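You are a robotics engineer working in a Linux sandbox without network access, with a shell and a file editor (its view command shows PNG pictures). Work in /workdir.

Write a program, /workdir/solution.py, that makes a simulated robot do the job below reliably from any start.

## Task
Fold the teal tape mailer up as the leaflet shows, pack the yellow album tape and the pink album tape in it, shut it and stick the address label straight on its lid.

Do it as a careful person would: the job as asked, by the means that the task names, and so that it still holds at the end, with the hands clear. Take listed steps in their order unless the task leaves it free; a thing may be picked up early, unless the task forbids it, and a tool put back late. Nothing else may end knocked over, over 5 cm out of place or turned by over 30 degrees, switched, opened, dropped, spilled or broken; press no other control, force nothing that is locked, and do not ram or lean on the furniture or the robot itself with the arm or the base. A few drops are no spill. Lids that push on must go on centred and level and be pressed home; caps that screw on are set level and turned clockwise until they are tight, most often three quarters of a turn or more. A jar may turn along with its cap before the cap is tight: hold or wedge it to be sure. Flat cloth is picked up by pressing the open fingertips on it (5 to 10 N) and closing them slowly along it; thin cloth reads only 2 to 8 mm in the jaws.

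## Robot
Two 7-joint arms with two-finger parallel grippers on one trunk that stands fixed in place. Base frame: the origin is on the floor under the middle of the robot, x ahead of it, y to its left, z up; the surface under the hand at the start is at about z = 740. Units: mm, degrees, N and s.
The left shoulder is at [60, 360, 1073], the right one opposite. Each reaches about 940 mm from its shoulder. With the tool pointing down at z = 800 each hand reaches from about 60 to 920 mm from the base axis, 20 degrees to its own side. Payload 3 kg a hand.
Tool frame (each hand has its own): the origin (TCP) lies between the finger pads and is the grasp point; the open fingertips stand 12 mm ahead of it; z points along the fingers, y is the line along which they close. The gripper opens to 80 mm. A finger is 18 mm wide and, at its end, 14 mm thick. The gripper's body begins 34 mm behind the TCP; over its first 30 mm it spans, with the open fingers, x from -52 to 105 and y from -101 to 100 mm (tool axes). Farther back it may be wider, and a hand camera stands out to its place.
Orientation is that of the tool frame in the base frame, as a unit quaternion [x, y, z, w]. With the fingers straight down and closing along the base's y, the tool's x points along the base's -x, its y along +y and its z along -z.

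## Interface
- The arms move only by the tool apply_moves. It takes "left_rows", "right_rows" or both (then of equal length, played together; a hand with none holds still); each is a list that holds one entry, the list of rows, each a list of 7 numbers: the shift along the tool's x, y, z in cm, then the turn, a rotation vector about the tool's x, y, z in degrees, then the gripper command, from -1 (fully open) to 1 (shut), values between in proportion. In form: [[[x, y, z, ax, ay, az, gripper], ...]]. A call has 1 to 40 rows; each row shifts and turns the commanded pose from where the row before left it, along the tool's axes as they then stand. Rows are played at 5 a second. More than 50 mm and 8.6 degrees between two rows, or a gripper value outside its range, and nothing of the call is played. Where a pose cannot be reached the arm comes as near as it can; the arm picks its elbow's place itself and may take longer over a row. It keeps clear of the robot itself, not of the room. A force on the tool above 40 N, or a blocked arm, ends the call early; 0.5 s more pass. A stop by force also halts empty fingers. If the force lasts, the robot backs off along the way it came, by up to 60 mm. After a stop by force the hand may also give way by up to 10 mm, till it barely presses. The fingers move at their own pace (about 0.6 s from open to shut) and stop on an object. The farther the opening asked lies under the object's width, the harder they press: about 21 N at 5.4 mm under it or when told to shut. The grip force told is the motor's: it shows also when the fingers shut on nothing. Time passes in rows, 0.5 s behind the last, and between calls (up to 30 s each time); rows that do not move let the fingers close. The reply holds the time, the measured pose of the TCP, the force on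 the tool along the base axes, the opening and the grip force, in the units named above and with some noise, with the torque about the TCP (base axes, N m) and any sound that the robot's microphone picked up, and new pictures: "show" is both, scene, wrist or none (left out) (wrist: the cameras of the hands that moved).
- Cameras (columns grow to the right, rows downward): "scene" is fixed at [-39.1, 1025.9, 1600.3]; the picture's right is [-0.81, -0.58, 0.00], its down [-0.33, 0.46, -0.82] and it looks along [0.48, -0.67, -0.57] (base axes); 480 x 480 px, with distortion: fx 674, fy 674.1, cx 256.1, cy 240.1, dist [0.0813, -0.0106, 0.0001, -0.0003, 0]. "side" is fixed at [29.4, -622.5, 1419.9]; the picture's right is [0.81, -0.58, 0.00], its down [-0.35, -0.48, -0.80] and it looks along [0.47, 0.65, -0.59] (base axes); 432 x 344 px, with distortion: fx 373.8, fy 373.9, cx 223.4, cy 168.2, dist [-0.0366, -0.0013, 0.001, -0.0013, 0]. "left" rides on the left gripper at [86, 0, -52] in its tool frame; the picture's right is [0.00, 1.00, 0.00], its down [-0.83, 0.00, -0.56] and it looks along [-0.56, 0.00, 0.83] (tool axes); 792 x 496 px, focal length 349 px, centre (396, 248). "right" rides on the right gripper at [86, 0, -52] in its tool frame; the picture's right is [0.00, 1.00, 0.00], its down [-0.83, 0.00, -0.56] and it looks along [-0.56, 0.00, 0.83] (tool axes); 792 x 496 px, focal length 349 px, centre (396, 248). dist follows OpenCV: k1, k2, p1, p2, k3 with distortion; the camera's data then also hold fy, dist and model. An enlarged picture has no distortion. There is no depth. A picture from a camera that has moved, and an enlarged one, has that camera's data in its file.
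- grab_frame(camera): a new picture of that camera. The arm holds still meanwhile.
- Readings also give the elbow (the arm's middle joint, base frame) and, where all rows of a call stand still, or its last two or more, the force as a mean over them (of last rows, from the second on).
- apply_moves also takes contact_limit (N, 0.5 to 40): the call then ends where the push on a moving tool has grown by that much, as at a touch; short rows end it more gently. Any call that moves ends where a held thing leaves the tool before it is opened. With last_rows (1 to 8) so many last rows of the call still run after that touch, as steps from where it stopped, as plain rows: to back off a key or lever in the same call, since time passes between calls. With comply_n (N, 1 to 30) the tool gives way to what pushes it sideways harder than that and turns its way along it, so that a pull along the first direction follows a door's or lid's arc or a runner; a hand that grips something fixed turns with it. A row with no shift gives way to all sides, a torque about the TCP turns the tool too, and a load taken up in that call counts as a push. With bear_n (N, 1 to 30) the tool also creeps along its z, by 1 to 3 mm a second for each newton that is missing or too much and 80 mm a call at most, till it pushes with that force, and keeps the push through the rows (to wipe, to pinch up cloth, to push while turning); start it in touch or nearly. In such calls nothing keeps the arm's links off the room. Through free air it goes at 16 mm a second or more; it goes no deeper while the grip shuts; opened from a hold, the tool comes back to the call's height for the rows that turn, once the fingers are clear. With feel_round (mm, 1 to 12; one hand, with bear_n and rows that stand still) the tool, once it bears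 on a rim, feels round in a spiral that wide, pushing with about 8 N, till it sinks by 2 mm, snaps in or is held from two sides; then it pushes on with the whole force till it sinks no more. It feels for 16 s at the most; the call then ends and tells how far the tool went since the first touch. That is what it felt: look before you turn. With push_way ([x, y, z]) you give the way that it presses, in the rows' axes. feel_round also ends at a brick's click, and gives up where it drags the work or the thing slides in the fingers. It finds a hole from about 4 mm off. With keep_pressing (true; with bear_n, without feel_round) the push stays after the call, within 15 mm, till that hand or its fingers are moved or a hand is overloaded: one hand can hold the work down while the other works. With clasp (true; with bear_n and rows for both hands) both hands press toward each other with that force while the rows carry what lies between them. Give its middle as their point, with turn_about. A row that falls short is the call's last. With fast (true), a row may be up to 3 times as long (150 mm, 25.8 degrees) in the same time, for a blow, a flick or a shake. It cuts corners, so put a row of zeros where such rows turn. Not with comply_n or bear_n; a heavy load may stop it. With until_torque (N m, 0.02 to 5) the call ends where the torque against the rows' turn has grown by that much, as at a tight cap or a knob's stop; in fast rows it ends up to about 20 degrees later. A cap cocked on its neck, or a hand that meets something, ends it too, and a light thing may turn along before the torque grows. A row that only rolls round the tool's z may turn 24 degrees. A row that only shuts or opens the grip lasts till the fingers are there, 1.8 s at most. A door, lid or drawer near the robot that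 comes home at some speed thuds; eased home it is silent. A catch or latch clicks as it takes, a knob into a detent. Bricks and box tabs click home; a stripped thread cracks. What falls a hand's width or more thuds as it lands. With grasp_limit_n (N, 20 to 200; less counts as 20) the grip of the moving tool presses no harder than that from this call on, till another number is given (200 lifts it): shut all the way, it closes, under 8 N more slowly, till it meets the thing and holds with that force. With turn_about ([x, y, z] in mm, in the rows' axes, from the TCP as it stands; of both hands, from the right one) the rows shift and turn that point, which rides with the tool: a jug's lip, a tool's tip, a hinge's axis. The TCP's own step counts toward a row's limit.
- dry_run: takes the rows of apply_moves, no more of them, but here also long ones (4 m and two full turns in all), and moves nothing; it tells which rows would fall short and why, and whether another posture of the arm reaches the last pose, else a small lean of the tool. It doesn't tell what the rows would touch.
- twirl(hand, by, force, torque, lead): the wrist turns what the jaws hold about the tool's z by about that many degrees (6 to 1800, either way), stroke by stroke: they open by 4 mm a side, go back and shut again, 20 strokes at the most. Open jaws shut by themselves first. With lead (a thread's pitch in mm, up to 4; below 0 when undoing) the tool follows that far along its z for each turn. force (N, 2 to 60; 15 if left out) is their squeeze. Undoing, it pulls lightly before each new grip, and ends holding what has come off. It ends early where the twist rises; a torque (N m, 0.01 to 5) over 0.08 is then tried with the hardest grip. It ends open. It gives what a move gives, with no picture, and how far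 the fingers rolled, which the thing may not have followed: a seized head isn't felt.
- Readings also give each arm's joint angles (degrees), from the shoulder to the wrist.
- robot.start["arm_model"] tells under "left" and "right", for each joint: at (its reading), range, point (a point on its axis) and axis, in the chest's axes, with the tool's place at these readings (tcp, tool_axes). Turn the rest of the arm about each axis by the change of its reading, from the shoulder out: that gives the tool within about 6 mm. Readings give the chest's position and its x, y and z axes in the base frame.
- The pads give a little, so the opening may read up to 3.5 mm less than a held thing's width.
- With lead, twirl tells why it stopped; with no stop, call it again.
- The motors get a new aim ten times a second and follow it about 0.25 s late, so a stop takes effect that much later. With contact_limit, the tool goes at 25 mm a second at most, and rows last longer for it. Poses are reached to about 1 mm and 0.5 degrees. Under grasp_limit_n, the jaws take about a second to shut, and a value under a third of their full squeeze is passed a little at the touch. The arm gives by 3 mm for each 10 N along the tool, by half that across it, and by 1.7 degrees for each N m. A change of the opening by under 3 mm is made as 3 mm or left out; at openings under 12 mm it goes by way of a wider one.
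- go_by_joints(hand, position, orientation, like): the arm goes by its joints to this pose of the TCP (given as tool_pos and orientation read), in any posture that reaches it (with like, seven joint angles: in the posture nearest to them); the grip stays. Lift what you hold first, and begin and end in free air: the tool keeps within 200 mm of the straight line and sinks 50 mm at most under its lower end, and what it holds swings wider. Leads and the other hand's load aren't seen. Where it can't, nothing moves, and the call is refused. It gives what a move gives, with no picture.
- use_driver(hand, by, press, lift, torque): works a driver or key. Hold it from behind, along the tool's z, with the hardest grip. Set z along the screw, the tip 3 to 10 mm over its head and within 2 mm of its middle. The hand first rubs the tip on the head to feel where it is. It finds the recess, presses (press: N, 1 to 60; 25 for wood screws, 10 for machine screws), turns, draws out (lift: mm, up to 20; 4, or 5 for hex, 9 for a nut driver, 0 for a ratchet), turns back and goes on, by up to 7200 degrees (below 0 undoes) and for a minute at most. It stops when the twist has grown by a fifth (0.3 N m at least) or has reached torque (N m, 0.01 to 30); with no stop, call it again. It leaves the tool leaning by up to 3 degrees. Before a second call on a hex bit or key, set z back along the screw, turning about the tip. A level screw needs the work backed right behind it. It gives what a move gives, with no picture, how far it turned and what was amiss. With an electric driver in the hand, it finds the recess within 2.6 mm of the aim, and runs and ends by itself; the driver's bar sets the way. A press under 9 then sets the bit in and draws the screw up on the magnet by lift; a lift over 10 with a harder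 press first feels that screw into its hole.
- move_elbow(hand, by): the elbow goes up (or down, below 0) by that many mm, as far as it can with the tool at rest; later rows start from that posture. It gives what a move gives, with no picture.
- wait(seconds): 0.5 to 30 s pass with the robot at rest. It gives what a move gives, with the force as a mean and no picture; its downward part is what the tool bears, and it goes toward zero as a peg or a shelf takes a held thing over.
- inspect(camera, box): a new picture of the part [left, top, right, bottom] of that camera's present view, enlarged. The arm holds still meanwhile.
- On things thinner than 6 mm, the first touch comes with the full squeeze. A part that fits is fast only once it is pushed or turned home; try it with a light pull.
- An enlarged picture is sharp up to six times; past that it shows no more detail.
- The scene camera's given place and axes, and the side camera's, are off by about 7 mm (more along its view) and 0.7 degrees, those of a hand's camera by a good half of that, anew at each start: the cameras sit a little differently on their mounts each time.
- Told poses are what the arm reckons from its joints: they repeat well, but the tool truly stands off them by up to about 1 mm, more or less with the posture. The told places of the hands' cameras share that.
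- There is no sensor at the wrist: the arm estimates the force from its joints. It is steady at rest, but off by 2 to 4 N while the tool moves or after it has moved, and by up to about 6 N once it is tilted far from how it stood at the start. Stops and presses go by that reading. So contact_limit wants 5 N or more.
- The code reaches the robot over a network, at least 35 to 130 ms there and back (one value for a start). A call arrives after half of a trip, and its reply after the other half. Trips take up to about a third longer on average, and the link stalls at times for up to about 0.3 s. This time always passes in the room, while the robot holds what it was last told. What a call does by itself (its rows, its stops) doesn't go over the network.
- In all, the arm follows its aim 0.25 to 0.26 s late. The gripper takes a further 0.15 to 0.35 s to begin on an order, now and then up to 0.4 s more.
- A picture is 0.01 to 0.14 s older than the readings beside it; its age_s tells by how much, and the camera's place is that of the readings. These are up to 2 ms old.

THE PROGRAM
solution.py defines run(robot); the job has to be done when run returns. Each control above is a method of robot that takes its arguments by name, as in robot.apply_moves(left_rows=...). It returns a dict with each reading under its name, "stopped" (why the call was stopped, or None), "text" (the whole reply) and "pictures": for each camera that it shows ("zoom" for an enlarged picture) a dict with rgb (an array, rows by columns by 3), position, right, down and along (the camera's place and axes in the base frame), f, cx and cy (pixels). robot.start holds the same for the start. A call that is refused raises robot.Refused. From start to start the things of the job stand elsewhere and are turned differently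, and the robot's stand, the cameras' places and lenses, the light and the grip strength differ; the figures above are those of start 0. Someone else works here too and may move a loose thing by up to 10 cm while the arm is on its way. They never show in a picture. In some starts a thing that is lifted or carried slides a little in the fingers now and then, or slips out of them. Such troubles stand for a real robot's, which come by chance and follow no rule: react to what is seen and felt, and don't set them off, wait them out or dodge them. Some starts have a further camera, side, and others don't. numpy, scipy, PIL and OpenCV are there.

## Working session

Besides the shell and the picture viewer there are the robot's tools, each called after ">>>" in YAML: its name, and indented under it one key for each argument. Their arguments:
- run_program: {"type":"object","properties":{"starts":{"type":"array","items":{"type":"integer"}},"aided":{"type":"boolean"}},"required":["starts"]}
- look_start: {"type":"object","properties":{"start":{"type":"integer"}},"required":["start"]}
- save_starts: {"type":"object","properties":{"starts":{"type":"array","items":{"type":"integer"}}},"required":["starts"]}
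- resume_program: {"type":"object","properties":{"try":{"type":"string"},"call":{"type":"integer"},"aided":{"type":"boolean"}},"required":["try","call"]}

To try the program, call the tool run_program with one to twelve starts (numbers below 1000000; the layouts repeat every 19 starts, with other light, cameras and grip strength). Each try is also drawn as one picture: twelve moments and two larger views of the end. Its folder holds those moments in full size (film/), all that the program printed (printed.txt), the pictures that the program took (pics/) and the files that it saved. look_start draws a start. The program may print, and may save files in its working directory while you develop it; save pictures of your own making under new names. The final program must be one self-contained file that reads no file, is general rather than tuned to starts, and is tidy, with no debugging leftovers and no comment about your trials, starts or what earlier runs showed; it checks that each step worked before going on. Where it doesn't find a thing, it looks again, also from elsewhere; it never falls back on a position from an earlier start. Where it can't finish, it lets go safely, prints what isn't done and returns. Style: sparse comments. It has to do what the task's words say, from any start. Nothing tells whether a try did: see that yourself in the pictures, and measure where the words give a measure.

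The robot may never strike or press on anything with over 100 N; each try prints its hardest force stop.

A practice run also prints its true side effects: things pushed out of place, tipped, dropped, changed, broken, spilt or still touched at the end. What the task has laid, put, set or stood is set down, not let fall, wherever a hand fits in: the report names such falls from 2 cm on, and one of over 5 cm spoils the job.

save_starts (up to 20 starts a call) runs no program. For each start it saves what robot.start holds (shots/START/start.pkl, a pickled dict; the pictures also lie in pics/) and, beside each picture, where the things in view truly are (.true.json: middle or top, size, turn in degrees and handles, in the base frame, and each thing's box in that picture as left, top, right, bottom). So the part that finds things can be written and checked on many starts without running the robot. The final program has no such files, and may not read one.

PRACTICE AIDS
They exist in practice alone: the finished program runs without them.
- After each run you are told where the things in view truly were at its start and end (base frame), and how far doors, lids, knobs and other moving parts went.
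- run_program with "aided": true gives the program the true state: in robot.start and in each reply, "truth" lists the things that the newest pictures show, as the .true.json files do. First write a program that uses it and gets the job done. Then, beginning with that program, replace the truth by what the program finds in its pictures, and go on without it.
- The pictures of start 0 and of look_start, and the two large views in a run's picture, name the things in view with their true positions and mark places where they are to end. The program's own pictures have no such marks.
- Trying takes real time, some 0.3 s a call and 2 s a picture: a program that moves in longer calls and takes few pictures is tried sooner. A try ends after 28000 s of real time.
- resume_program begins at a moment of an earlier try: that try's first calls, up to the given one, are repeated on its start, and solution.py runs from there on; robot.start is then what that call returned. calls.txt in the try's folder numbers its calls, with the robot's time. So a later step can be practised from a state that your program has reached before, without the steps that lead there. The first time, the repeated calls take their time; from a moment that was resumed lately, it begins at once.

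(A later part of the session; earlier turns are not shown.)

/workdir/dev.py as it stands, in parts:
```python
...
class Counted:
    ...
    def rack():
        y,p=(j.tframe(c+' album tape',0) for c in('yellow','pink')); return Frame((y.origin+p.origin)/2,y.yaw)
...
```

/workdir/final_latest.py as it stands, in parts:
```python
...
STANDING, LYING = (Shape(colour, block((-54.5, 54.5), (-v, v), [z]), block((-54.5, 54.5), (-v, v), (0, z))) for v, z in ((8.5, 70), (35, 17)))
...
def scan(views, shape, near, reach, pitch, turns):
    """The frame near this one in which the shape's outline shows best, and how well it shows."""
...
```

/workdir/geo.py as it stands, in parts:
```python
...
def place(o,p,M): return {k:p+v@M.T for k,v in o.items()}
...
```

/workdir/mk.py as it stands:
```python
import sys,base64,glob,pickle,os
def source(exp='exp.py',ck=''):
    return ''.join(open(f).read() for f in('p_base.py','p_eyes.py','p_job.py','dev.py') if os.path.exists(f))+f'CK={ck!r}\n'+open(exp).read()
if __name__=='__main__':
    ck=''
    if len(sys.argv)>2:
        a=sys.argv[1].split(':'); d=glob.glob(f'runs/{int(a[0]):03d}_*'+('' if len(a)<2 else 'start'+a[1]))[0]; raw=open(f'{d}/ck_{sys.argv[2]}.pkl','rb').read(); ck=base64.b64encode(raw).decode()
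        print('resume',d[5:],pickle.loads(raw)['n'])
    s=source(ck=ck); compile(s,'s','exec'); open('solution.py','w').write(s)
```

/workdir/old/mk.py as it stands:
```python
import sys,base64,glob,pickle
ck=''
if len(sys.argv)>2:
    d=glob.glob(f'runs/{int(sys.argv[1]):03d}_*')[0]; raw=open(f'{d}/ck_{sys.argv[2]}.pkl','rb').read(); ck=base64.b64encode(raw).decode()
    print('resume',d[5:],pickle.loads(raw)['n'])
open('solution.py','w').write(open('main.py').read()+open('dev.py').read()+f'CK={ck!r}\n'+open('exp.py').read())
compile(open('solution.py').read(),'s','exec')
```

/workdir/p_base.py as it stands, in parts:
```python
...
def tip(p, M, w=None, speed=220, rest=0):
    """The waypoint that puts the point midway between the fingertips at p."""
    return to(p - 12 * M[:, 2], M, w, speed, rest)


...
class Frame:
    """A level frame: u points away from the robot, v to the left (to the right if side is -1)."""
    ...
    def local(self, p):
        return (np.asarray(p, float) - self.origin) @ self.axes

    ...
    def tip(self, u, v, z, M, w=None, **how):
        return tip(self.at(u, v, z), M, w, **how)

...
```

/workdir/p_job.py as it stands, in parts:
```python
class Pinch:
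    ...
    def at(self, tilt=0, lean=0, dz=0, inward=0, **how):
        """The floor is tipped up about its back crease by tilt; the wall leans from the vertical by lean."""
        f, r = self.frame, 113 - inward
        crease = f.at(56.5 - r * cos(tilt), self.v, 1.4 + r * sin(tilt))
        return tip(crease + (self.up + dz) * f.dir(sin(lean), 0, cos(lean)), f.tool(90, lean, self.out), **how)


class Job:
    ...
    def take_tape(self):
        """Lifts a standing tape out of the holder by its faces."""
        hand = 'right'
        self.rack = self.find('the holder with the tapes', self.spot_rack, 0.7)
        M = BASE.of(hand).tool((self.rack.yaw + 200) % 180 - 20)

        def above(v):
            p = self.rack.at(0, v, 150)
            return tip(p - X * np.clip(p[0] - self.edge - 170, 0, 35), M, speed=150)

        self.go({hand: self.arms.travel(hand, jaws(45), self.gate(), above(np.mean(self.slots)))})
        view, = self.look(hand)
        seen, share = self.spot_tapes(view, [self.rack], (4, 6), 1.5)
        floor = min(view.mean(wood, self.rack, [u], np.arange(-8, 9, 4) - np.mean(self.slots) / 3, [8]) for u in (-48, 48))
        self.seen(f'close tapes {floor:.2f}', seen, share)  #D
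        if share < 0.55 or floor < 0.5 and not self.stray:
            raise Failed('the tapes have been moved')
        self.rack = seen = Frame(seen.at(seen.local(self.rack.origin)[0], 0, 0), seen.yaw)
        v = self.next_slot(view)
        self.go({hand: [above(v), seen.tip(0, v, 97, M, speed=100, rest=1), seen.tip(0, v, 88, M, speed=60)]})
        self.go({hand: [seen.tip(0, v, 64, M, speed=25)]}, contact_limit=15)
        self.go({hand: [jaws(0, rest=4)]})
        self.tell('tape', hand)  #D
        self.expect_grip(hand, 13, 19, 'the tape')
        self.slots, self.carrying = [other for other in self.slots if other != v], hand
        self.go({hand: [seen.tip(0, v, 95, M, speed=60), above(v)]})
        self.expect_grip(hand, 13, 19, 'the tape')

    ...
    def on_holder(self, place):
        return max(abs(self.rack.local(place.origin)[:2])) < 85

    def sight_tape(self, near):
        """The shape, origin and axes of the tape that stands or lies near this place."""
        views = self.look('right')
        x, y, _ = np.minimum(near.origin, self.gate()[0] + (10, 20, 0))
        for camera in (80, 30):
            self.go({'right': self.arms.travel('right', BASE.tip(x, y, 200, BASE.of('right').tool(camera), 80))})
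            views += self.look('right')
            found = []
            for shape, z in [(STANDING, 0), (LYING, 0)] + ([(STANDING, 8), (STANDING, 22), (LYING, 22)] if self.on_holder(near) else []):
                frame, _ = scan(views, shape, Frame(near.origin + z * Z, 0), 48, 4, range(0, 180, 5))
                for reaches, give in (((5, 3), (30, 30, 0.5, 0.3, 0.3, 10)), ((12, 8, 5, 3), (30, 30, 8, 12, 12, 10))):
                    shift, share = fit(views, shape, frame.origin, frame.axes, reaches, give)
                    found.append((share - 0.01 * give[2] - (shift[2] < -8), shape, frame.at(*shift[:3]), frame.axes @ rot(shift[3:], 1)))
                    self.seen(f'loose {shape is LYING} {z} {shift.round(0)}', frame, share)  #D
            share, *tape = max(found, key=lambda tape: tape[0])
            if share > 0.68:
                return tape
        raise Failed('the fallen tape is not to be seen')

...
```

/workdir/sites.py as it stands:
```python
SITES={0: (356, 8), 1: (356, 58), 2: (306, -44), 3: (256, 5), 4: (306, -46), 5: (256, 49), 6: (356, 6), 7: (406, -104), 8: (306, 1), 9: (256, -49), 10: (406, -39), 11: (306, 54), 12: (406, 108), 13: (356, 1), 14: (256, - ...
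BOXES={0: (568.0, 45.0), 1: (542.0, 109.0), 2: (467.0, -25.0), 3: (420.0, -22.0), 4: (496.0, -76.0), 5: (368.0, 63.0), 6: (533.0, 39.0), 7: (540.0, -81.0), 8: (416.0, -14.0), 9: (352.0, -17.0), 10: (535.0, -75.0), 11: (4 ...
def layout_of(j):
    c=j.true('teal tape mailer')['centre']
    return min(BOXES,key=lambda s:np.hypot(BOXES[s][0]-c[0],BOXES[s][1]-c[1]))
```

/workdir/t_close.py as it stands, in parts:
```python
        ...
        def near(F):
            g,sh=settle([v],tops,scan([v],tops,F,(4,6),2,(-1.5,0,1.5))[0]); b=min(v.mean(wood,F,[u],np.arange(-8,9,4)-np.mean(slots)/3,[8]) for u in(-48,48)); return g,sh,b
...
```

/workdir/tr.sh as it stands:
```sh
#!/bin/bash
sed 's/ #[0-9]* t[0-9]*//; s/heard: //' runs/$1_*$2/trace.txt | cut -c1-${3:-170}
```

```bash
cd /workdir; sed -n 640,900p p_job.py
```

```text
    def lean_on(self, hand):
        """Holds the box down by one double wall. Returns the waypoint that does so."""
        f = self.box.of(hand)
        M = f.tool(90, 0, 43)
        way = [f.tip(-20, 170, 170, f.tool(70, 0, 30), 80), f.tip(0, 110, 110, M)] + f.press(0, 90, 64.3, M, 80, 8)
        self.go({hand: way})
        self.tell('lean', hand)  #D
        return way[-1]

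    def fold_wing(self, hand):
        """Turns the wing forward between the jaws, then squeezes it against the lid so that it stays folded."""
        f = self.box.of(hand)
        clear = f.tip(0, 150, 220, f.tool(80, 0, 15), 20)

        def held(angle, up=0, w=None, **how):
            M = rot(Z, f.side * angle) @ f.tool(90, 0, 25)
            return tip(f.at(56.5 - 36 * sin(angle), 77.5 + 36 * cos(angle), 126) - up * M[:, 2], M, w, **how)

        def front(u, v, out, w=50, z=126, speed=60):
            return f.tip(u + w / 2, v, z, f.tool(90, 0, out), w, speed=speed)

        self.go({hand: [clear, f.tip(45, 130, 185, f.tool(90, -8, 20), 44), held(0, 36), held(0, speed=100), jaws(0, rest=4)]})
        self.tell('wpinch', hand)  #D
        self.expect_grip(hand, 1.5, 5, 'the wing')
        self.go({hand: [held(angle, speed=60) for angle in (15, 30, 45, 60, 75, 90)] + [to(rest=8)]})
        self.tell('w90', hand)  #D
        self.go({hand: [held(65, speed=60), held(60, w=30, rest=4), held(60, 60, speed=120), front(30, 120, 15, 20, 175, 220),
                        front(52, 130, 18, 24, 160, 220), front(54, 130, 22, 28, 134, 150)]})
        self.tell('wpre', hand)  #D
        self.go({hand: [front(46, 122, 28, 40, 130), front(34, 106, 36), front(26, 86, 48), front(26, 70, 56), front(30, 58, 60)]})
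        self.tell('wing', hand)  #D
        self.go({hand: [jaws(30), jaws(14), jaws(8, rest=3)]})
        self.tell('wsq', hand)  #D
        self.wait(3)
        self.go({hand: [jaws(50, rest=4), front(28, 85, 50, speed=80), front(20, 112, 30), front(0, 125, 15, z=170, speed=220), clear]})
        self.tell('woff', hand)  #D

    def crease_tuck(self, hand):
        f = self.box.of(hand)

        def palm(u, z, **how):
            return f.tip(u, 30, z - 46, f.tool(90), 80, **how)

        def held(angle, w=None, **how):
            return f.tip(56.5 - 18 * sin(angle), 30, 172 + 18 * cos(angle), f.tool(90, -angle), w, **how)

        self.go({hand: [palm(-20, 300), palm(54, 300), held(0, speed=120), jaws(0, rest=4)]})
        self.tell('tuck', hand)  #D
        self.expect_grip(hand, 1.5, 5, 'the tuck flap')
        self.go({hand: [held(angle, speed=60) for angle in (20, 40, 58)] + [to(rest=7), held(35), held(25, 40), jaws(80, rest=3),
                                                                           palm(52, 232, speed=100)]})
        self.tell('bent', hand)  #D
        self.go({hand: [palm(u, z, speed=25) for u, z in ((50, 222), (38, 213), (27, 199), (20, 176))]})
        self.tell('palm', hand)  #D
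        self.wait(2)
        self.go({hand: [palm(18, 290, speed=120)]})
        self.tell('creased', hand)  #D

    def shut_lid(self, hand):
        """One open finger brings the lid down while the other keeps the tuck flap bent until it is inside."""
        f, other = self.box.of(hand), OTHER[hand]
        g = self.box.of(other)

        def skewed(gap, lean):
            return f.tool(102.7 - np.degrees(np.arccos(gap / 82)), lean)

        def cage(lid, tuck, gap, up=0, **how):
            t, lean = lid + tuck, 30 - lid
            p = f.at(56.5 - 110 * sin(lid) - 31 * sin(t) + 1.4 * cos(t), 28, 62 + up + 110 * cos(lid) + 31 * cos(t) + 1.4 * sin(t))
            return tip(p + gap / 2 * f.dir(cos(lean), 0, -sin(lean)), skewed(gap, lean), 80, **how)

        def on_lid(lid, lean, gap, deep=0):
            p = f.at(56.5 - 82 * sin(lid) + 1.4 * cos(lid), 28, 62 + 82 * cos(lid) + 1.4 * sin(lid) - deep)
            return tip(p - gap / 2 * f.dir(cos(lean), 0, -sin(lean)), skewed(gap, lean), 80, speed=40)

        self.go({hand: [cage(0, 35, 52, up=35), cage(0, 35, 52, speed=80)] + [cage(*c, speed=60) for c in (
            (0, 50, 52), (0, 70, 52), (0, 85, 46), (8, 90, 38), (16, 92, 35), (24, 94, 35), (32, 96, 35), (40, 99, 35))]})
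        for tuck in (114, 118, 122):  # a tuck flap that is not bent enough lands on the front wall
            way = [cage(48, tuck - 6, 35, speed=60), cage(54, tuck, 36, speed=40), cage(61, tuck, 36, speed=30),
                   cage(67, tuck - 3, 36, speed=30, rest=1)]
            self.go({hand: way})
            self.tell(f'c68 {self.arms.short_of(hand, way[-1]):.1f}', hand)  #D
            if self.arms.short_of(hand, way[-1]) < 4.5:
                break
            self.go({hand: [cage(54, tuck, 36, speed=40)]})
        else:
            raise Failed('the tuck flap does not go in')
        self.go({hand: [on_lid(*c) for c in ((70, -22, 42), (74, -10, 48), (82, 0, 52), (90, 4, 52), (90, 4, 52, 4), (90, 4, 52, 8))]})
        self.tell('shut', hand)  #D
        self.wait(4)
        self.park(**{hand: [on_lid(90, 4, 52, -30), f.tip(0, 80, 170, f.tool(50, 10))],
                     other: [g.tip(0, 110, 100, g.tool(90, 0, 43), speed=60), g.tip(0, 150, 200, g.tool(70, 10, 10))]})
        self.tell('closed')  #D

    def take_tray(self):
        self.find_box(0.4)
        f = self.box.of('left')
        self.go({'left': [f.tip(-60, 120, 170, f.tool(60, 5, 10), 24)]})
        self.hold_wall('left', 44, 56, 22, -1)

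    def close(self):
        self.attempt(self.take_tray)
        if 'MOCK' in globals(): MOCK.extra.clear()  #D
        if self.box.apart(self.packing_site()) > 12:
            self.slide('left', self.packing_site())
        self.fold_wing('right')
        self.slide('left', Frame((self.site().origin[0], max(min(self.lane, 20), self.rack.origin[1] + 300, -45), TABLE), 0))
        hold = self.lean_on('right')
        f = self.box.of('left')
        self.go({'left': self.off_wall('left', 50) + [f.tip(-60, 110, 150, f.tool(85, 0, 15))]})
        self.tell('let go')  #D
        for step in (self.fold_wing, self.crease_tuck, self.shut_lid):
            self.go({'right': [hold]})
            self.mark(step.__name__)  #D
            step('left')
        self.find_box(0.6)
        ajar = min(view.mean(teal, self.box.of(h), range(-40, -29, 5), [-72], [92]) for h, view in zip(SIDE, self.look(*SIDE)))
        self.seen('ajar', None, ajar)  #D
        if ajar > 0.3:
            raise Failed('the lid does not stay shut')
        self.mark('closed')  #D

    # ---- label

    def spot_label(self, views):
        return locate(views[:1], ON_FEEDER, Frame((self.edge + 150, self.lane + 380, TABLE), 0), (170, 230), 60)

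    def label_tool(self, f, bend=60):
        """Jaws astride the label's first third when it is bent up, the hand leaning to its own side by the skew."""
        return rot(f.dir(sin(bend), 0, cos(bend)), -f.side * self.skew) @ f.tool(90, bend - 90)

    def under_label(self, f, u, z, w=80, **how):
        M = self.label_tool(f)
        return tip(f.at(u, 0, z) + w / 2 * across(M, Z), M, w, **how)

    def reach_label(self, label):
        """Brings the hand that is best placed for it over the label: the left one, unless that stands too near its shoulder."""
        def strain(choice):
            hand, self.skew = choice
            room = np.linalg.norm(from_shoulder(hand, *self.under_label(label.of(hand), -33, 70)[:2]))
            return self.skew + max(300 - room, room - 720, 0) / 2

        for hand, self.skew in sorted(((h, skew) for h in SIDE for skew in range(0, 36, 5)), key=strain):
            f = label.of(hand)
            way = [self.under_label(f, u, z) for u, z in ((-45, 135), (-57, 85), (-50, 58), (-33, 70), (-6, 150), (-50, 58))]
            if 'no clear posture' in self.arms.shortfall(hand, way):
                continue
            if hand == 'right':
                self.go({'left': [BASE.tip(480, 680, 380, BASE.tool(0, 20))]})
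            first = [to(way[0][0] + 60 * Z - 50 * way[0][1][:, 2] * (hand == 'right'), way[0][1])]
            if not self.arms.shortfall(hand, first + way):
                self.go({hand: first + way[:1]})
                return hand
            if self.arms.swing(hand, way[0], AT_FEEDER[hand]) and not self.arms.shortfall(hand, way):
                self.tell('swung', hand)  #D
                return hand
            self.park(left=[], right=[])
        raise Failed('the label is out of reach')

    def peel_label(self):
        """Bends the label's free end up, pinches it and peels the rest off. Returns the hand that has it."""
        label = self.find('the label', self.spot_label, 0.8)
        hand = self.reach_label(label)
        self.tell(f'skew{hand[0]}{self.skew}', hand)  #D
        seen, _ = locate(self.look(hand), ON_FEEDER, label, 104, 24)
        self.seen('close label', seen, _)  #D
        if seen.apart(label) > 10:
            raise Failed('the label has been moved')
        f = label.of(hand)
        M = self.label_tool(f)

        def under(*place, **how):
            return self.under_label(f, *place, **how)

        self.go({hand: [under(-57, 85), under(-50, 58, speed=100), under(-36, 52, speed=60, rest=1)]})
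        self.tell('lab', hand)  #D
        self.go({hand: [under(u, z, speed=30) for u, z in ((-33, 70), (-28, 80), (-24, 85))] + [under(-23, 86, 12, speed=45)]})
        self.tell('labup', hand)  #D
        self.go({hand: [under(-22, 87, 0, speed=20, rest=4)]})
        self.tell('labpinch', hand)  #D
        self.go({hand: [f.tip(u, 0, z, M, speed=40) for u, z in ((-18, 105), (-10, 125), (-6, 150))]})
        with suppress(Failed):
            self.go({hand: [f.tip(8, 0, 215, M, speed=150)]})
        self.tell('peeled', hand)  #D
        self.mark('label')  #D
        return hand

    def label_place(self):
        return Frame(self.box.at(-1, -18.5, 61.5), self.box.yaw)

    def sight_label(self, views, f):
        """The frame to lay the label by, and the tool's axes, that make up for how it sits in the jaws."""
        point, axes = f.at(-5, 0, 80), rot(Z, f.yaw) @ rot(Y, 45)
        middle = point + 45 * axes[:, 0]
        x, share = fit(views, HANGING, middle, axes, (24, 12, 6, 4), (10, 10, 1.5, 1.5, 4, 8))
        self.seen(f'hanging {x.round(1)}', None, share)  #D
        if share < 0.6:
            raise Failed('the label is not in the hand')
        turn = rot(axes[:, 2], -x[5])
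        shift = middle + turn @ (point - middle - axes[:, :2] @ x[:2]) - point
        return Frame(f.origin + shift, f.yaw, f.side), turn @ self.label_tool(f, 45)

    def stick_label(self):
        """Lays the label on from its far end; the other hand holds it down while the finger comes off the glue."""
        hand = self.peel_label()
        other = OTHER[hand]
        f = self.label_place().of(hand)
        first = f.tip(-5, 0, 160, self.label_tool(f, 45), speed=150)
        if not self.arms.swing(hand, first, OVER_LID):
            self.go({hand: self.arms.travel(hand, first)})
        self.park(**{other: []})
        for _ in range(2):
            f, g = self.label_place().of(hand), self.label_place().of(other)
            aside = (self.lane - f.origin[1]) * g.side
            above = [g.tip(50, aside + 130, 240, g.tool(110, 15), 0), g.tip(85, aside + 10, 190, g.tool(175, 22))]
            self.go({hand: [f.tip(-5, 0, 80, self.label_tool(f, 45), speed=80)]})
            self.go({other: above})
            self.tell('hanging', hand, other)  #D
            views = self.look(other)
            if not self.follow_box(views):
                break
        e, M = self.sight_label(views, f)
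        N, flat = g.tool(175, 33, -6), f.tool(0)
        touch = 9 * abs(N[2, 0]) + 14 * abs(N[2, 1])
        self.go({hand: [e.tip(u, 0, z, M, speed=30, rest=1) for u, z in ((-4, 72), (-4, 58), (-12.5, 50), (-19, 32), (-26.3, 11.5))]})
        self.tell('laid', hand)  #D
        self.mark('laid')  #D
        self.go({other: [g.tip(80, 0, 70, N), g.tip(50, 0, 40, N)] + g.press(30, 0, touch, N, 0, 5)})
        self.tell('labhold', other)  #D
        self.go({hand: [e.tip(-19.3, 0, 19, M, 20, speed=14, rest=1), e.tip(-34, 0, 19, M, speed=20, rest=1), e.tip(-58, 0, 28, M, speed=40)]})
        self.tell('away', hand)  #D
        self.park(**{other: [g.tip(38, 0, 30, N, speed=60), g.tip(80, 0, 70, N), *above[::-1]]})
        way = [f.tip(-45, 0, 70, M), f.tip(0, 0, 70, f.tool(60)), f.tip(30, 0, 40, flat, 0)]
        for u in (30, 0, -30):
            way += f.press(u, 0, 0, flat, 0, 4) + [to(rest=2), f.tip(u, 0, 12, flat, speed=60)]
        self.go({hand: way})
        self.tell('stuck', hand)  #D
        self.park(**{hand: [f.tip(0, 20, 100, f.tool(0, 10))]})

    def label(self):
        self.attempt(self.stick_label)
        self.find_box(0.6)
        place = self.label_place()
        seen = self.find('the label on the lid', lambda views: locate(views, ON_LID, place, 50, 30), 0.7)
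        if abs(seen.yaw - place.yaw) > 5:
            raise Failed('the label is askew')


def run(robot):
    job = Job(robot)
    steps = [('folding the mailer', job.erect), ('packing the tapes', job.pack), ('shutting the mailer', job.close),
             ('sticking the label on', job.label)]
    for done, (_, step) in enumerate(steps):
        try:
            step()
        except (Failed, robot.Refused) as trouble:
            with suppress(Failed, robot.Refused):
                job.let_go()
            print(f'Stopped: {trouble}. Not done:', ', '.join(name for name, _ in steps[done:]) + '.')
            return
    print('The mailer is folded, packed, shut and labelled.')
```

```bash
cd /workdir; cp p_job.py old/p_job_117.py; python3 - <<'E'
s=open('p_job.py').read()
s=s.replace("return max(abs(self.rack.local(place.origin)[:2])) < 85","return max(abs(self.rack.local(place.origin)[:2])) < 110")
old="""            for shape, z in [(STANDING, 0), (LYING, 0)] + ([(STANDING, 8), (STANDING, 22), (LYING, 22)] if self.on_holder(near) else []):
                frame, _ = scan(views, shape, Frame(near.origin + z * Z, 0), 48, 4, range(0, 180, 5))
"""
new="""            for shape, z in [(STANDING, 0), (LYING, 0)] + ([(STANDING, 8), (STANDING, 22), (LYING, 22)] if self.on_holder(near) else []):
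                frame, _ = scan(views, shape, Frame(self.rack.at(0, 0, z) if z else near.origin, 0), 56, 4, range(0, 180, 5))
"""
assert old in s
s=s.replace(old,new)
old="""        except (Failed, robot.Refused) as trouble:
            with suppress(Failed, robot.Refused):"""
new="""        except Exception as trouble:
            if not isinstance(trouble, (Failed, robot.Refused)): raise  #D
            with suppress(Failed, robot.Refused):"""
assert old in s
s=s.replace(old,new)
open('p_job.py','w').write(s)
E
cat mkd.sh; cat e_drop3.py; ./mkd.sh 114:183 1,1,None,20
```

```text
#!/bin/bash
(cat sites.py e_drop3.py; echo "SEED,WHICH,AT,OFF=$2") > exp.py; python3 mk.py $1 tray
def note(*a):
    with open('trace.txt','a') as fh: print(*a,file=fh)
def experiment(j):
    rng=np.random.default_rng(SEED); st=dict(n=0)
    Job.mark=lambda s,n:None
    take,sc,sg=Job.take_tape,Job.spot_change,Job.sight_tape
    def tapes(): return [(t['name'][0],np.round(j.rack.local(t['centre'])).astype(int).tolist(),round(t['yaw']-j.rack.yaw)%180,t['tilt']) for t in j.robot.truth if 'album' in t['name']]
    def take2(j):
        take(j); st['n']+=1
        if st['n']==WHICH:
            p,M,_=j.arms.goal['right']
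            if AT is None:
                v=-35 if 35 in j.slots else 35
                q=j.rack.at(rng.uniform(-15,15),v-np.sign(v)*OFF,128)
                j.go({'right':[to(q,rot(j.rack.dir(1,0,0),-5*np.sign(v))@M,speed=80),jaws(50,rest=4),to(p,M)]})
            else:
                b=j.box.of('right'); path=line(j.arms.goal['right'],j.arms.travel('right',j.gate(),b.tip(-20,70,170,b.tool(90,-28),speed=150)))
                k=int(AT*len(path)); j.go({'right':[to(q,N,0 if i<k-2 else 40,245) for i,(q,N,_) in enumerate(path)]})
            j.go({'right':[jaws(0,rest=3)]})
            j.expect_grip('right',13,19,'the tape')
    def sc2(j,b):
        f=sc(j,b); note('TRUE',tapes(),f and j.rack.local(f.origin).round()); return f
    def sg2(j,n):
        try: r=sg(j,n)
        finally: note('TRUE',tapes())
        note('SEEN',r[0] is LYING,j.rack.local(r[1]+r[2]@vec(0,0,8.5 if r[0] is LYING else 35)).round()); return r
    Job.take_tape,Job.spot_change,Job.sight_tape=take2,sc2,sg2
    j.stray=None
    j.pack(); j.look('right'); j.tell('packed'); j.close(); j.tell('end')
resume 114_start183 98
```

>>> resume_program:
  try: "114_start183"
  call: 98
  aided: true

```text
start 183: the program ran to its end; ended at 316 s after 49 calls; force stops 0; side effects: yellow album tape was let fall 4 cm into its place; picture: runs/118_start183/film.png
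truly, at the start (base frame, mm): teal tape mailer middle [551.0, 123.0, 741.0], turned -100.0 degrees; yellow album tape middle [571.0, -224.0, 783.0], turned -109.0 degrees; teal tape mailer inside top [554.0, 123.0, 743.0], turned -100.0 degrees; pink album tape middle [637.0, -247.0, 783.0], turned -109.0 degrees; address label middle [545.0, 454.0, 815.0], turned -82.0 degrees; tape holder middle [604.0, -236.0, 751.0], turned -109.0 degrees; teal tape mailer right inner wall middle [518.0, -60.0, 741.0], turned to 0.0 degrees (shut 90.0, open 0.0); pickup leaflet middle [826.0, -270.0, 873.0], turned 90.0 degrees; teal tape mailer right back ear middle [615.0, 0.0, 741.0], turned to 0.0 degrees (shut 90.0, open 0.0); teal tape mailer right wall top middle [524.0, -27.0, 741.0], turned to 0.0 degrees (shut 90.0, open 0.0); power tube middle [635.0, -407.0, 794.0], turned -90.0 degrees; teal tape mailer right lid wing middle [703.0, -5.0, 741.0], turned to 0.0 degrees (shut 90.0, open 0.0); teal tape mailer right outer wall middle [530.0, 6.0, 741.0], turned to -0.0 degrees (shut 90.0, open 0.0); preamp tube middle [570.0, -407.0, 780.0], turned -90.0 degrees; teal tape mailer left front ear middle [486.0, 247.0, 741.0], turned to -0.0 degrees (shut 90.0, open 0.0); teal tape mailer left outer wall middle [571.0, 240.0, 741.0], turned to -0.0 degrees (shut 90.0, open 0.0)
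truly, at the end (base frame, mm): teal tape mailer middle [478.0, 144.0, 741.0], turned -90.0 degrees; yellow album tape middle [597.0, -267.0, 783.0], turned -106.0 degrees; teal tape mailer inside top [482.0, 144.0, 743.0], turned -90.0 degrees; pink album tape middle [636.0, -246.0, 783.0], turned -109.0 degrees; address label middle [545.0, 454.0, 815.0], turned -82.0 degrees; teal tape mailer left lid wing middle [541.0, 243.0, 858.0], turned to -1.3 degrees (shut 90.0, open 0.0); teal tape mailer tuck flap middle [551.0, 144.0, 938.0], turned to -1.4 degrees (shut 90.0, open 0.0); teal tape mailer left wall top middle [478.0, 229.0, 803.0], turned to 84.8 degrees (shut 90.0, open 0.0); teal tape mailer right lid wing middle [542.0, 44.0, 858.0], turned to 1.1 degrees (shut 90.0, open 0.0); teal tape mailer lid middle [541.0, 144.0, 857.0], turned to -5.4 degrees (shut 90.0, open 0.0); teal tape mailer left outer wall middle [478.0, 232.0, 772.0], turned to 89.6 degrees (shut 90.0, open 0.0); teal tape mailer left inner wall middle [478.0, 225.0, 773.0], turned to 94.5 degrees (shut 90.0, open 0.0); teal tape mailer right wall top middle [479.0, 58.0, 803.0], turned to 80.7 degrees (shut 90.0, open 0.0); teal tape mailer left back ear middle [510.0, 229.0, 771.0], turned to 89.5 degrees (shut 90.0, open 0.0); teal tape mailer front wall middle [422.0, 143.0, 772.0], turned to 90.2 degrees (shut 90.0, open 0.0); teal tape mailer right outer wall middle [479.0, 55.0, 772.0], turned to 89.6 degrees (shut 90.0, open 0.0)
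truly, parts that move: teal tape mailer right inner wall turns from 90 (shut) to 0 (open) degrees: 0 at the start, 0 to 98.5 on the way, 98.5 at the end; teal tape mailer right back ear turns from 90 (shut) to 0 (open) degrees: 0 at the start, 0 to 0 on the way, 0 at the end; teal tape mailer right wall top turns from 90 (shut) to 0 (open) degrees: 0 at the start, 0 to 80.7 on the way, 80.7 at the end; teal tape mailer right lid wing turns from 90 (shut) to 0 (open) degrees: 0 at the start, 0 to 1.1 on the way, 1.1 at the end; teal tape mailer right outer wall turns from 90 (shut) to 0 (open) degrees: -0 at the start, -0 to 89.6 on the way, 89.6 at the end; teal tape mailer left front ear turns from 90 (shut) to 0 (open) degrees: -0 at the start, -0 to 89.5 on the way, 89.5 at the end; teal tape mailer left outer wall turns from 90 (shut) to 0 (open) degrees: -0 at the start, -0 to 89.6 on the way, 89.6 at the end; teal tape mailer left lid wing turns from 90 (shut) to 0 (open) degrees: -1.3 at the start, -1.3 to -1.3 on the way, -1.3 at the end
Trying again: the tape is not in the right hand.
Trying again: the tape is not in the right hand.
FAILED the tape is not in the right hand
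fail t308 L(-84,194,324.9) F(-1,1,1) w80.0 R(155,-391,78.5) F(2,0,-1) w0.0 box(-2,-1,1) y-0 t0 lid=-5 lwt=85
```

```bash
cd /workdir; ./tr.sh 118 183 200 | tail -40
```

```text
  > the mailer 0.75 (480,145,0) err(1.7,0.6,0.5)
  > the holder with the tapes 1.00 (605,-234,71) err(-1.7,0.4,0.5)
  > close tapes 0.81 1.00 (605,-235,71) err(-0.4,0.8,0.3)
tape R(90,-368,63.7) F(2,0,0) w16.8 box(-2,-1,1) y-0 t0 rwt=81
again: the tape is not in the right hand L(-83,194,324.9) F(-1,1,0) w80.0 R(89,-368,149.3) F(1,-1,-1) w0.0 box(-2,-1,1) y-0 t0 lwt=85 rwt=81
  > the mailer 0.75 (480,144,0) err(1.7,0.4,0.4)
  > filled 0.00
  > change 0.66 (620,-273,72)
TRUE [('y', [-33, -4, 43], 4, 90), ('p', [-2, -34, 43], 0, 90)] [-32. -27.   0.]
  > the holder with the tapes 1.00 (605,-234,71)
  > close tapes 0.60 1.00 (605,-235,71)
  ! 127 stopped in row 5 (right hand): the force on the tool changed by as much as was asked; the 
tape R(156,-391,78.1) F(1,0,1) w0.0 box(-2,-0,1) y-0 t0 lid=-5 lwt=85
again: the tape is not in the right hand L(-84,194,324.9) F(-0,1,1) w80.0 R(156,-391,78.1) F(1,0,1) w0.0 box(-2,-0,1) y-0 t0 lid=-5 lwt=85
  > the mailer 0.76 (480,145,0) err(1.7,0.6,0.4)
  > the holder with the tapes 1.00 (605,-234,71)
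  > close tapes 0.56 1.00 (604,-235,71)
  ! 141 stopped in row 5 (right hand): the force on the tool changed by as much as was asked; the 
tape R(155,-391,78.5) F(2,0,-1) w0.0 box(-2,-1,1) y-0 t0 lid=-5 lwt=85
again: the tape is not in the right hand L(-84,194,324.9) F(-1,1,1) w80.0 R(155,-391,78.5) F(2,0,-1) w0.0 box(-2,-1,1) y-0 t0 lid=-5 lwt=85
fail L(-84,194,324.9) F(-1,1,1) w80.0 R(155,-391,78.5) F(2,0,-1) w0.0 box(-2,-1,1) y-0 t0 lid=-5 lwt=85
```

```bash
cd /workdir; ./mkd.sh 114:183 1,1,None,16
```

```text
resume 114_start183 98
```

>>> resume_program:
  try: "114_start183"
  call: 98
  aided: true

```text
start 183: the program ran to its end; ended at 317 s after 49 calls; force stops 0; side effects: yellow album tape was let fall 4 cm into its place; picture: runs/119_start183/film.png
truly, at the start (base frame, mm): teal tape mailer middle [551.0, 123.0, 741.0], turned -100.0 degrees; yellow album tape middle [571.0, -224.0, 783.0], turned -109.0 degrees; teal tape mailer inside top [554.0, 123.0, 743.0], turned -100.0 degrees; pink album tape middle [637.0, -247.0, 783.0], turned -109.0 degrees; address label middle [545.0, 454.0, 815.0], turned -82.0 degrees; tape holder middle [604.0, -236.0, 751.0], turned -109.0 degrees; teal tape mailer right inner wall middle [518.0, -60.0, 741.0], turned to 0.0 degrees (shut 90.0, open 0.0); pickup leaflet middle [826.0, -270.0, 873.0], turned 90.0 degrees; teal tape mailer right back ear middle [615.0, 0.0, 741.0], turned to 0.0 degrees (shut 90.0, open 0.0); teal tape mailer right wall top middle [524.0, -27.0, 741.0], turned to 0.0 degrees (shut 90.0, open 0.0); power tube middle [635.0, -407.0, 794.0], turned -90.0 degrees; teal tape mailer right lid wing middle [703.0, -5.0, 741.0], turned to 0.0 degrees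 (shut 90.0, open 0.0); teal tape mailer right outer wall middle [530.0, 6.0, 741.0], turned to -0.0 degrees (shut 90.0, open 0.0); preamp tube middle [570.0, -407.0, 780.0], turned -90.0 degrees; teal tape mailer left front ear middle [486.0, 247.0, 741.0], turned to -0.0 degrees (shut 90.0, open 0.0); teal tape mailer left outer wall middle [571.0, 240.0, 741.0], turned to -0.0 degrees (shut 90.0, open 0.0)
truly, at the end (base frame, mm): teal tape mailer middle [478.0, 144.0, 741.0], turned -90.0 degrees; yellow album tape middle [614.0, -242.0, 781.0], turned -109.0 degrees; teal tape mailer inside top [482.0, 144.0, 743.0], turned -90.0 degrees; pink album tape middle [644.0, -249.0, 784.0], turned -109.0 degrees; address label middle [545.0, 454.0, 815.0], turned -82.0 degrees; teal tape mailer left lid wing middle [541.0, 243.0, 858.0], turned to -1.3 degrees (shut 90.0, open 0.0); teal tape mailer tuck flap middle [551.0, 144.0, 938.0], turned to -1.4 degrees (shut 90.0, open 0.0); teal tape mailer left wall top middle [478.0, 229.0, 803.0], turned to 84.8 degrees (shut 90.0, open 0.0); teal tape mailer right lid wing middle [542.0, 44.0, 858.0], turned to 1.1 degrees (shut 90.0, open 0.0); teal tape mailer lid middle [541.0, 144.0, 857.0], turned to -5.4 degrees (shut 90.0, open 0.0); teal tape mailer left outer wall middle [478.0, 232.0, 772.0], turned to 89.6 degrees (shut 90.0, open 0.0); teal tape mailer left inner wall middle [478.0, 225.0, 773.0], turned to 94.5 degrees (shut 90.0, open 0.0); teal tape mailer right wall top middle [479.0, 58.0, 803.0], turned to 80.7 degrees (shut 90.0, open 0.0); teal tape mailer left back ear middle [510.0, 229.0, 771.0], turned to 89.5 degrees (shut 90.0, open 0.0); teal tape mailer front wall middle [422.0, 143.0,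 772.0], turned to 90.2 degrees (shut 90.0, open 0.0); teal tape mailer right outer wall middle [479.0, 55.0, 772.0], turned to 89.6 degrees (shut 90.0, open 0.0)
truly, parts that move: teal tape mailer right inner wall turns from 90 (shut) to 0 (open) degrees: 0 at the start, 0 to 98.5 on the way, 98.5 at the end; teal tape mailer right back ear turns from 90 (shut) to 0 (open) degrees: 0 at the start, 0 to 0 on the way, 0 at the end; teal tape mailer right wall top turns from 90 (shut) to 0 (open) degrees: 0 at the start, 0 to 80.7 on the way, 80.7 at the end; teal tape mailer right lid wing turns from 90 (shut) to 0 (open) degrees: 0 at the start, 0 to 1.1 on the way, 1.1 at the end; teal tape mailer right outer wall turns from 90 (shut) to 0 (open) degrees: -0 at the start, -0 to 89.6 on the way, 89.6 at the end; teal tape mailer left front ear turns from 90 (shut) to 0 (open) degrees: -0 at the start, -0 to 89.5 on the way, 89.5 at the end; teal tape mailer left outer wall turns from 90 (shut) to 0 (open) degrees: -0 at the start, -0 to 89.6 on the way, 89.6 at the end; teal tape mailer left lid wing turns from 90 (shut) to 0 (open) degrees: -1.3 at the start, -1.3 to -1.3 on the way, -1.3 at the end
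Trying again: the tape is not in the right hand.
Trying again: the tape is not in the right hand.
FAILED the tape is not in the right hand
fail t309 L(-84,194,324.9) F(-0,1,1) w80.0 R(143,-388,78.7) F(1,2,2) w0.0 box(-2,-1,1) y-0 t0 lid=-5 lwt=85
```

```bash
cd /workdir; ./tr.sh 119 183 170 | grep -v '^w\|^c68\|^tuck\|^bent\|^palm' | tail -50
```

```text
  > the mailer 0.75 (480,145,0) err(1.7,0.6,0.5)
  > the holder with the tapes 0.98 (605,-234,71) err(-1.7,0.4,0.4)
  > close tapes 0.82 1.00 (605,-235,71) err(-0.7,0.6,0.3)
tape R(89,-368,63.7) F(2,-0,0) w16.8 box(-2,-1,1) y-0 t0 rwt=81
again: the tape is not in the right hand L(-83,194,324.9) F(-1,1,0) w80.0 R(89,-368,149.7) F(1,-0,-1) w0.0 box(-2,-1,1) y-0 t0 lwt=85 rwt=81
  > the mailer 0.75 (480,144,0) err(1.6,0.5,0.4)
  > filled 0.00
  > change 0.64 (650,-243,162)
TRUE [('y', [-5, -13, 43], 3, 62), ('p', [-2, -42, 44], 0, 76)] [  6. -46.   0.]
  > the holder with the tapes 1.00 (605,-234,71)
  > close tapes 0.91 0.76 (599,-238,74)
  ! 127 stopped in row 5 (right hand): the force on the tool changed by as much as was asked; the 
tape R(151,-388,78.7) F(-1,1,6) w0.0 box(-2,-0,1) y-0 t0 lid=-5 lwt=85
again: the tape is not in the right hand L(-84,194,324.9) F(-1,0,0) w80.0 R(151,-388,78.7) F(-1,1,6) w0.0 box(-2,-0,1) y-0 t0 lid=-5 lwt=85
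  > the mailer 0.76 (480,145,0) err(1.7,0.5,0.4)
  > the holder with the tapes 1.00 (592,-231,70)
  > close tapes 0.85 0.88 (591,-236,71)
  ! 141 stopped in row 5 (right hand): the force on the tool changed by as much as was asked; the 
tape R(143,-388,78.7) F(1,2,2) w0.0 box(-2,-1,1) y-0 t0 lid=-5 lwt=85
again: the tape is not in the right hand L(-84,194,324.9) F(-0,1,1) w80.0 R(143,-388,78.7) F(1,2,2) w0.0 box(-2,-1,1) y-0 t0 lid=-5 lwt=85
fail L(-84,194,324.9) F(-0,1,1) w80.0 R(143,-388,78.7) F(1,2,2) w0.0 box(-2,-1,1) y-0 t0 lid=-5 lwt=85
```

```bash
cd /workdir; ./mkd.sh 114:183 1,1,None,21
```

```text
resume 114_start183 98
```

>>> resume_program:
  try: "114_start183"
  call: 98
  aided: true

```text
start 183: the program ran to its end; ended at 316 s after 49 calls; force stops 0; side effects: yellow album tape was let fall 4 cm into its place; picture: runs/120_start183/film.png
truly, at the start (base frame, mm): teal tape mailer middle [551.0, 123.0, 741.0], turned -100.0 degrees; yellow album tape middle [571.0, -224.0, 783.0], turned -109.0 degrees; teal tape mailer inside top [554.0, 123.0, 743.0], turned -100.0 degrees; pink album tape middle [637.0, -247.0, 783.0], turned -109.0 degrees; address label middle [545.0, 454.0, 815.0], turned -82.0 degrees; tape holder middle [604.0, -236.0, 751.0], turned -109.0 degrees; teal tape mailer right inner wall middle [518.0, -60.0, 741.0], turned to 0.0 degrees (shut 90.0, open 0.0); pickup leaflet middle [826.0, -270.0, 873.0], turned 90.0 degrees; teal tape mailer right back ear middle [615.0, 0.0, 741.0], turned to 0.0 degrees (shut 90.0, open 0.0); teal tape mailer right wall top middle [524.0, -27.0, 741.0], turned to 0.0 degrees (shut 90.0, open 0.0); power tube middle [635.0, -407.0, 794.0], turned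 -90.0 degrees; teal tape mailer right lid wing middle [703.0, -5.0, 741.0], turned to 0.0 degrees (shut 90.0, open 0.0); teal tape mailer right outer wall middle [530.0, 6.0, 741.0], turned to -0.0 degrees (shut 90.0, open 0.0); preamp tube middle [570.0, -407.0, 780.0], turned -90.0 degrees; teal tape mailer left front ear middle [486.0, 247.0, 741.0], turned to -0.0 degrees (shut 90.0, open 0.0); teal tape mailer left outer wall middle [571.0, 240.0, 741.0], turned to -0.0 degrees (shut 90.0, open 0.0)
truly, at the end (base frame, mm): teal tape mailer middle [478.0, 144.0, 741.0], turned -90.0 degrees; yellow album tape middle [607.0, -239.0, 783.0], turned -111.0 degrees; teal tape mailer inside top [482.0, 144.0, 743.0], turned -90.0 degrees; pink album tape middle [638.0, -246.0, 783.0], turned -109.0 degrees; address label middle [545.0, 454.0, 815.0], turned -82.0 degrees; teal tape mailer left lid wing middle [541.0, 243.0, 858.0], turned to -1.3 degrees (shut 90.0, open 0.0); teal tape mailer tuck flap middle [551.0, 144.0, 938.0], turned to -1.4 degrees (shut 90.0, open 0.0); teal tape mailer left wall top middle [478.0, 229.0, 803.0], turned to 84.8 degrees (shut 90.0, open 0.0); teal tape mailer right lid wing middle [542.0, 44.0, 858.0], turned to 1.1 degrees (shut 90.0, open 0.0); teal tape mailer lid middle [541.0, 144.0, 857.0], turned to -5.4 degrees (shut 90.0, open 0.0); teal tape mailer left outer wall middle [478.0, 232.0, 772.0], turned to 89.6 degrees (shut 90.0, open 0.0); teal tape mailer left inner wall middle [478.0, 225.0, 773.0], turned to 94.5 degrees (shut 90.0, open 0.0); teal tape mailer right wall top middle [479.0, 58.0, 803.0], turned to 80.7 degrees (shut 90.0, open 0.0); teal tape mailer left back ear middle [510.0, 229.0, 771.0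], turned to 89.5 degrees (shut 90.0, open 0.0); teal tape mailer front wall middle [422.0, 143.0, 772.0], turned to 90.2 degrees (shut 90.0, open 0.0); teal tape mailer right outer wall middle [479.0, 55.0, 772.0], turned to 89.6 degrees (shut 90.0, open 0.0)
truly, parts that move: teal tape mailer right inner wall turns from 90 (shut) to 0 (open) degrees: 0 at the start, 0 to 98.5 on the way, 98.5 at the end; teal tape mailer right back ear turns from 90 (shut) to 0 (open) degrees: 0 at the start, 0 to 0 on the way, 0 at the end; teal tape mailer right wall top turns from 90 (shut) to 0 (open) degrees: 0 at the start, 0 to 80.7 on the way, 80.7 at the end; teal tape mailer right lid wing turns from 90 (shut) to 0 (open) degrees: 0 at the start, 0 to 1.1 on the way, 1.1 at the end; teal tape mailer right outer wall turns from 90 (shut) to 0 (open) degrees: -0 at the start, -0 to 89.6 on the way, 89.6 at the end; teal tape mailer left front ear turns from 90 (shut) to 0 (open) degrees: -0 at the start, -0 to 89.5 on the way, 89.5 at the end; teal tape mailer left outer wall turns from 90 (shut) to 0 (open) degrees: -0 at the start, -0 to 89.6 on the way, 89.6 at the end; teal tape mailer left lid wing turns from 90 (shut) to 0 (open) degrees: -1.3 at the start, -1.3 to -1.3 on the way, -1.3 at the end
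Trying again: the tape is not in the right hand.
Trying again: the tape is not in the right hand.
FAILED the tape is not in the right hand
fail t308 L(-83,194,324.9) F(-0,1,1) w80.0 R(156,-391,78.3) F(2,-0,0) w0.0 box(-2,-1,1) y-0 t0 lid=-5 lwt=85
```

```bash
cd /workdir; ./tr.sh 120 183 150 | grep -v '^w\|^c68\|^tuck\|^bent\|^palm' | tail -50
```

```text
  > the mailer 0.75 (480,145,0) err(1.7,0.6,0.5)
  > the holder with the tapes 0.98 (605,-234,72) err(-1.7,0.4,0.6)
  > close tapes 0.81 1.00 (605,-235,71) err(-0.7,0.7,0.4)
tape R(89,-368,63.4) F(2,0,0) w16.8 box(-2,-1,1) y-0 t0 rwt=81
again: the tape is not in the right hand L(-83,194,324.9) F(-0,1,-0) w80.0 R(89,-368,149.8) F(1,-1,-1) w0.0 box(-2,-1,1) y-0 t0 lwt=85 rwt=81
  > the mailer 0.75 (479,145,0) err(1.5,0.7,0.4)
  > filled 0.00
  > change 0.68 (626,-237,66)
TRUE [('y', [-4, 2, 43], 1, 90), ('p', [-1, -33, 43], 1, 90)] [  4. -21.   0.]
  > the holder with the tapes 1.00 (605,-234,71)
  > close tapes 0.47 1.00 (604,-235,72)
  ! 127 stopped in row 5 (right hand): the force on the tool changed by as much as was asked; the 
tape R(156,-391,78.4) F(-0,0,2) w0.0 box(-1,-1,1) y-0 t0 lid=-5 lwt=85
again: the tape is not in the right hand L(-83,194,324.9) F(-1,1,2) w80.0 R(156,-391,78.4) F(-0,0,2) w0.0 box(-1,-1,1) y-0 t0 lid=-5 lwt=85
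  > the mailer 0.76 (480,145,0) err(1.6,0.7,0.4)
  > the holder with the tapes 1.00 (605,-234,72)
  > close tapes 0.49 1.00 (605,-235,71)
  ! 141 stopped in row 5 (right hand): the force on the tool changed by as much as was asked; the 
tape R(156,-391,78.3) F(2,-0,0) w0.0 box(-2,-1,1) y-0 t0 lid=-5 lwt=85
again: the tape is not in the right hand L(-83,194,324.9) F(-0,1,1) w80.0 R(156,-391,78.3) F(2,-0,0) w0.0 box(-2,-1,1) y-0 t0 lid=-5 lwt=85
fail L(-83,194,324.9) F(-0,1,1) w80.0 R(156,-391,78.3) F(2,-0,0) w0.0 box(-2,-1,1) y-0 t0 lid=-5 lwt=85
```

```bash
cd /workdir; python3 - <<'E'
s=open('p_job.py').read()
old="seen.tip(0, v, 97, M, speed=100, rest=1)"
new="seen.tip(0, v, 97, M, 21 if self.stray else 45, speed=100, rest=1)"
assert old in s
s=s.replace(old,new)
open('p_job.py','w').write(s)
E
./mkd.sh 114:183 1,1,None,21
```

```text
resume 114_start183 98
```

>>> resume_program:
  try: "114_start183"
  call: 98
  aided: true

```text
start 183: the program ran to its end; ended at 318 s after 49 calls; force stops 0; side effects: yellow album tape was let fall 4 cm into its place; picture: runs/121_start183/film.png
truly, at the start (base frame, mm): teal tape mailer middle [551.0, 123.0, 741.0], turned -100.0 degrees; yellow album tape middle [571.0, -224.0, 783.0], turned -109.0 degrees; teal tape mailer inside top [554.0, 123.0, 743.0], turned -100.0 degrees; pink album tape middle [637.0, -247.0, 783.0], turned -109.0 degrees; address label middle [545.0, 454.0, 815.0], turned -82.0 degrees; tape holder middle [604.0, -236.0, 751.0], turned -109.0 degrees; teal tape mailer right inner wall middle [518.0, -60.0, 741.0], turned to 0.0 degrees (shut 90.0, open 0.0); pickup leaflet middle [826.0, -270.0, 873.0], turned 90.0 degrees; teal tape mailer right back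 ear middle [615.0, 0.0, 741.0], turned to 0.0 degrees (shut 90.0, open 0.0); teal tape mailer right wall top middle [524.0, -27.0, 741.0], turned to 0.0 degrees (shut 90.0, open 0.0); power tube middle [635.0, -407.0, 794.0], turned -90.0 degrees; teal tape mailer right lid wing middle [703.0, -5.0, 741.0], turned to 0.0 degrees (shut 90.0, open 0.0); teal tape mailer right outer wall middle [530.0, 6.0, 741.0], turned to -0.0 degrees (shut 90.0, open 0.0); preamp tube middle [570.0, -407.0, 780.0], turned -90.0 degrees; teal tape mailer left front ear middle [486.0, 247.0, 741.0], turned to -0.0 degrees (shut 90.0, open 0.0); teal tape mailer left outer wall middle [571.0, 240.0, 741.0], turned to -0.0 degrees (shut 90.0, open 0.0)
truly, at the end (base frame, mm): teal tape mailer middle [478.0, 144.0, 741.0], turned -90.0 degrees; yellow album tape middle [614.0, -247.0, 782.0], turned -109.0 degrees; teal tape mailer inside top [482.0, 144.0, 743.0], turned -90.0 degrees; pink album tape middle [643.0, -249.0, 784.0], turned -109.0 degrees; address label middle [545.0, 454.0, 815.0], turned -82.0 degrees; teal tape mailer left lid wing middle [541.0, 243.0, 858.0], turned to -1.3 degrees (shut 90.0, open 0.0); teal tape mailer tuck flap middle [551.0, 144.0, 938.0], turned to -1.4 degrees (shut 90.0, open 0.0); teal tape mailer left wall top middle [478.0, 229.0, 803.0], turned to 84.8 degrees (shut 90.0, open 0.0); teal tape mailer right lid wing middle [542.0, 44.0, 858.0], turned to 1.1 degrees (shut 90.0, open 0.0); teal tape mailer lid middle [541.0, 144.0, 857.0], turned to -5.4 degrees (shut 90.0, open 0.0); teal tape mailer left outer wall middle [478.0, 232.0, 772.0], turned to 89.6 degrees (shut 90.0, open 0.0); teal tape mailer left inner wall middle [478.0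, 225.0, 773.0], turned to 94.5 degrees (shut 90.0, open 0.0); teal tape mailer right wall top middle [479.0, 58.0, 803.0], turned to 80.7 degrees (shut 90.0, open 0.0); teal tape mailer left back ear middle [510.0, 229.0, 771.0], turned to 89.5 degrees (shut 90.0, open 0.0); teal tape mailer front wall middle [422.0, 143.0, 772.0], turned to 90.2 degrees (shut 90.0, open 0.0); teal tape mailer right outer wall middle [479.0, 55.0, 772.0], turned to 89.6 degrees (shut 90.0, open 0.0)
truly, parts that move: teal tape mailer right inner wall turns from 90 (shut) to 0 (open) degrees: 0 at the start, 0 to 98.5 on the way, 98.5 at the end; teal tape mailer right back ear turns from 90 (shut) to 0 (open) degrees: 0 at the start, 0 to 0 on the way, 0 at the end; teal tape mailer right wall top turns from 90 (shut) to 0 (open) degrees: 0 at the start, 0 to 80.7 on the way, 80.7 at the end; teal tape mailer right lid wing turns from 90 (shut) to 0 (open) degrees: 0 at the start, 0 to 1.1 on the way, 1.1 at the end; teal tape mailer right outer wall turns from 90 (shut) to 0 (open) degrees: -0 at the start, -0 to 89.6 on the way, 89.6 at the end; teal tape mailer left front ear turns from 90 (shut) to 0 (open) degrees: -0 at the start, -0 to 89.5 on the way, 89.5 at the end; teal tape mailer left outer wall turns from 90 (shut) to 0 (open) degrees: -0 at the start, -0 to 89.6 on the way, 89.6 at the end; teal tape mailer left lid wing turns from 90 (shut) to 0 (open) degrees: -1.3 at the start, -1.3 to -1.3 on the way, -1.3 at the end
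Trying again: the tape is not in the right hand.
Trying again: the tape is not in the right hand.
FAILED the tape is not in the right hand
fail t309 L(-83,194,324.9) F(-1,2,1) w80.0 R(153,-390,79.7) F(1,0,2) w0.0 box(-2,-0,1) y-0 t0 lid=-5 lwt=85
```

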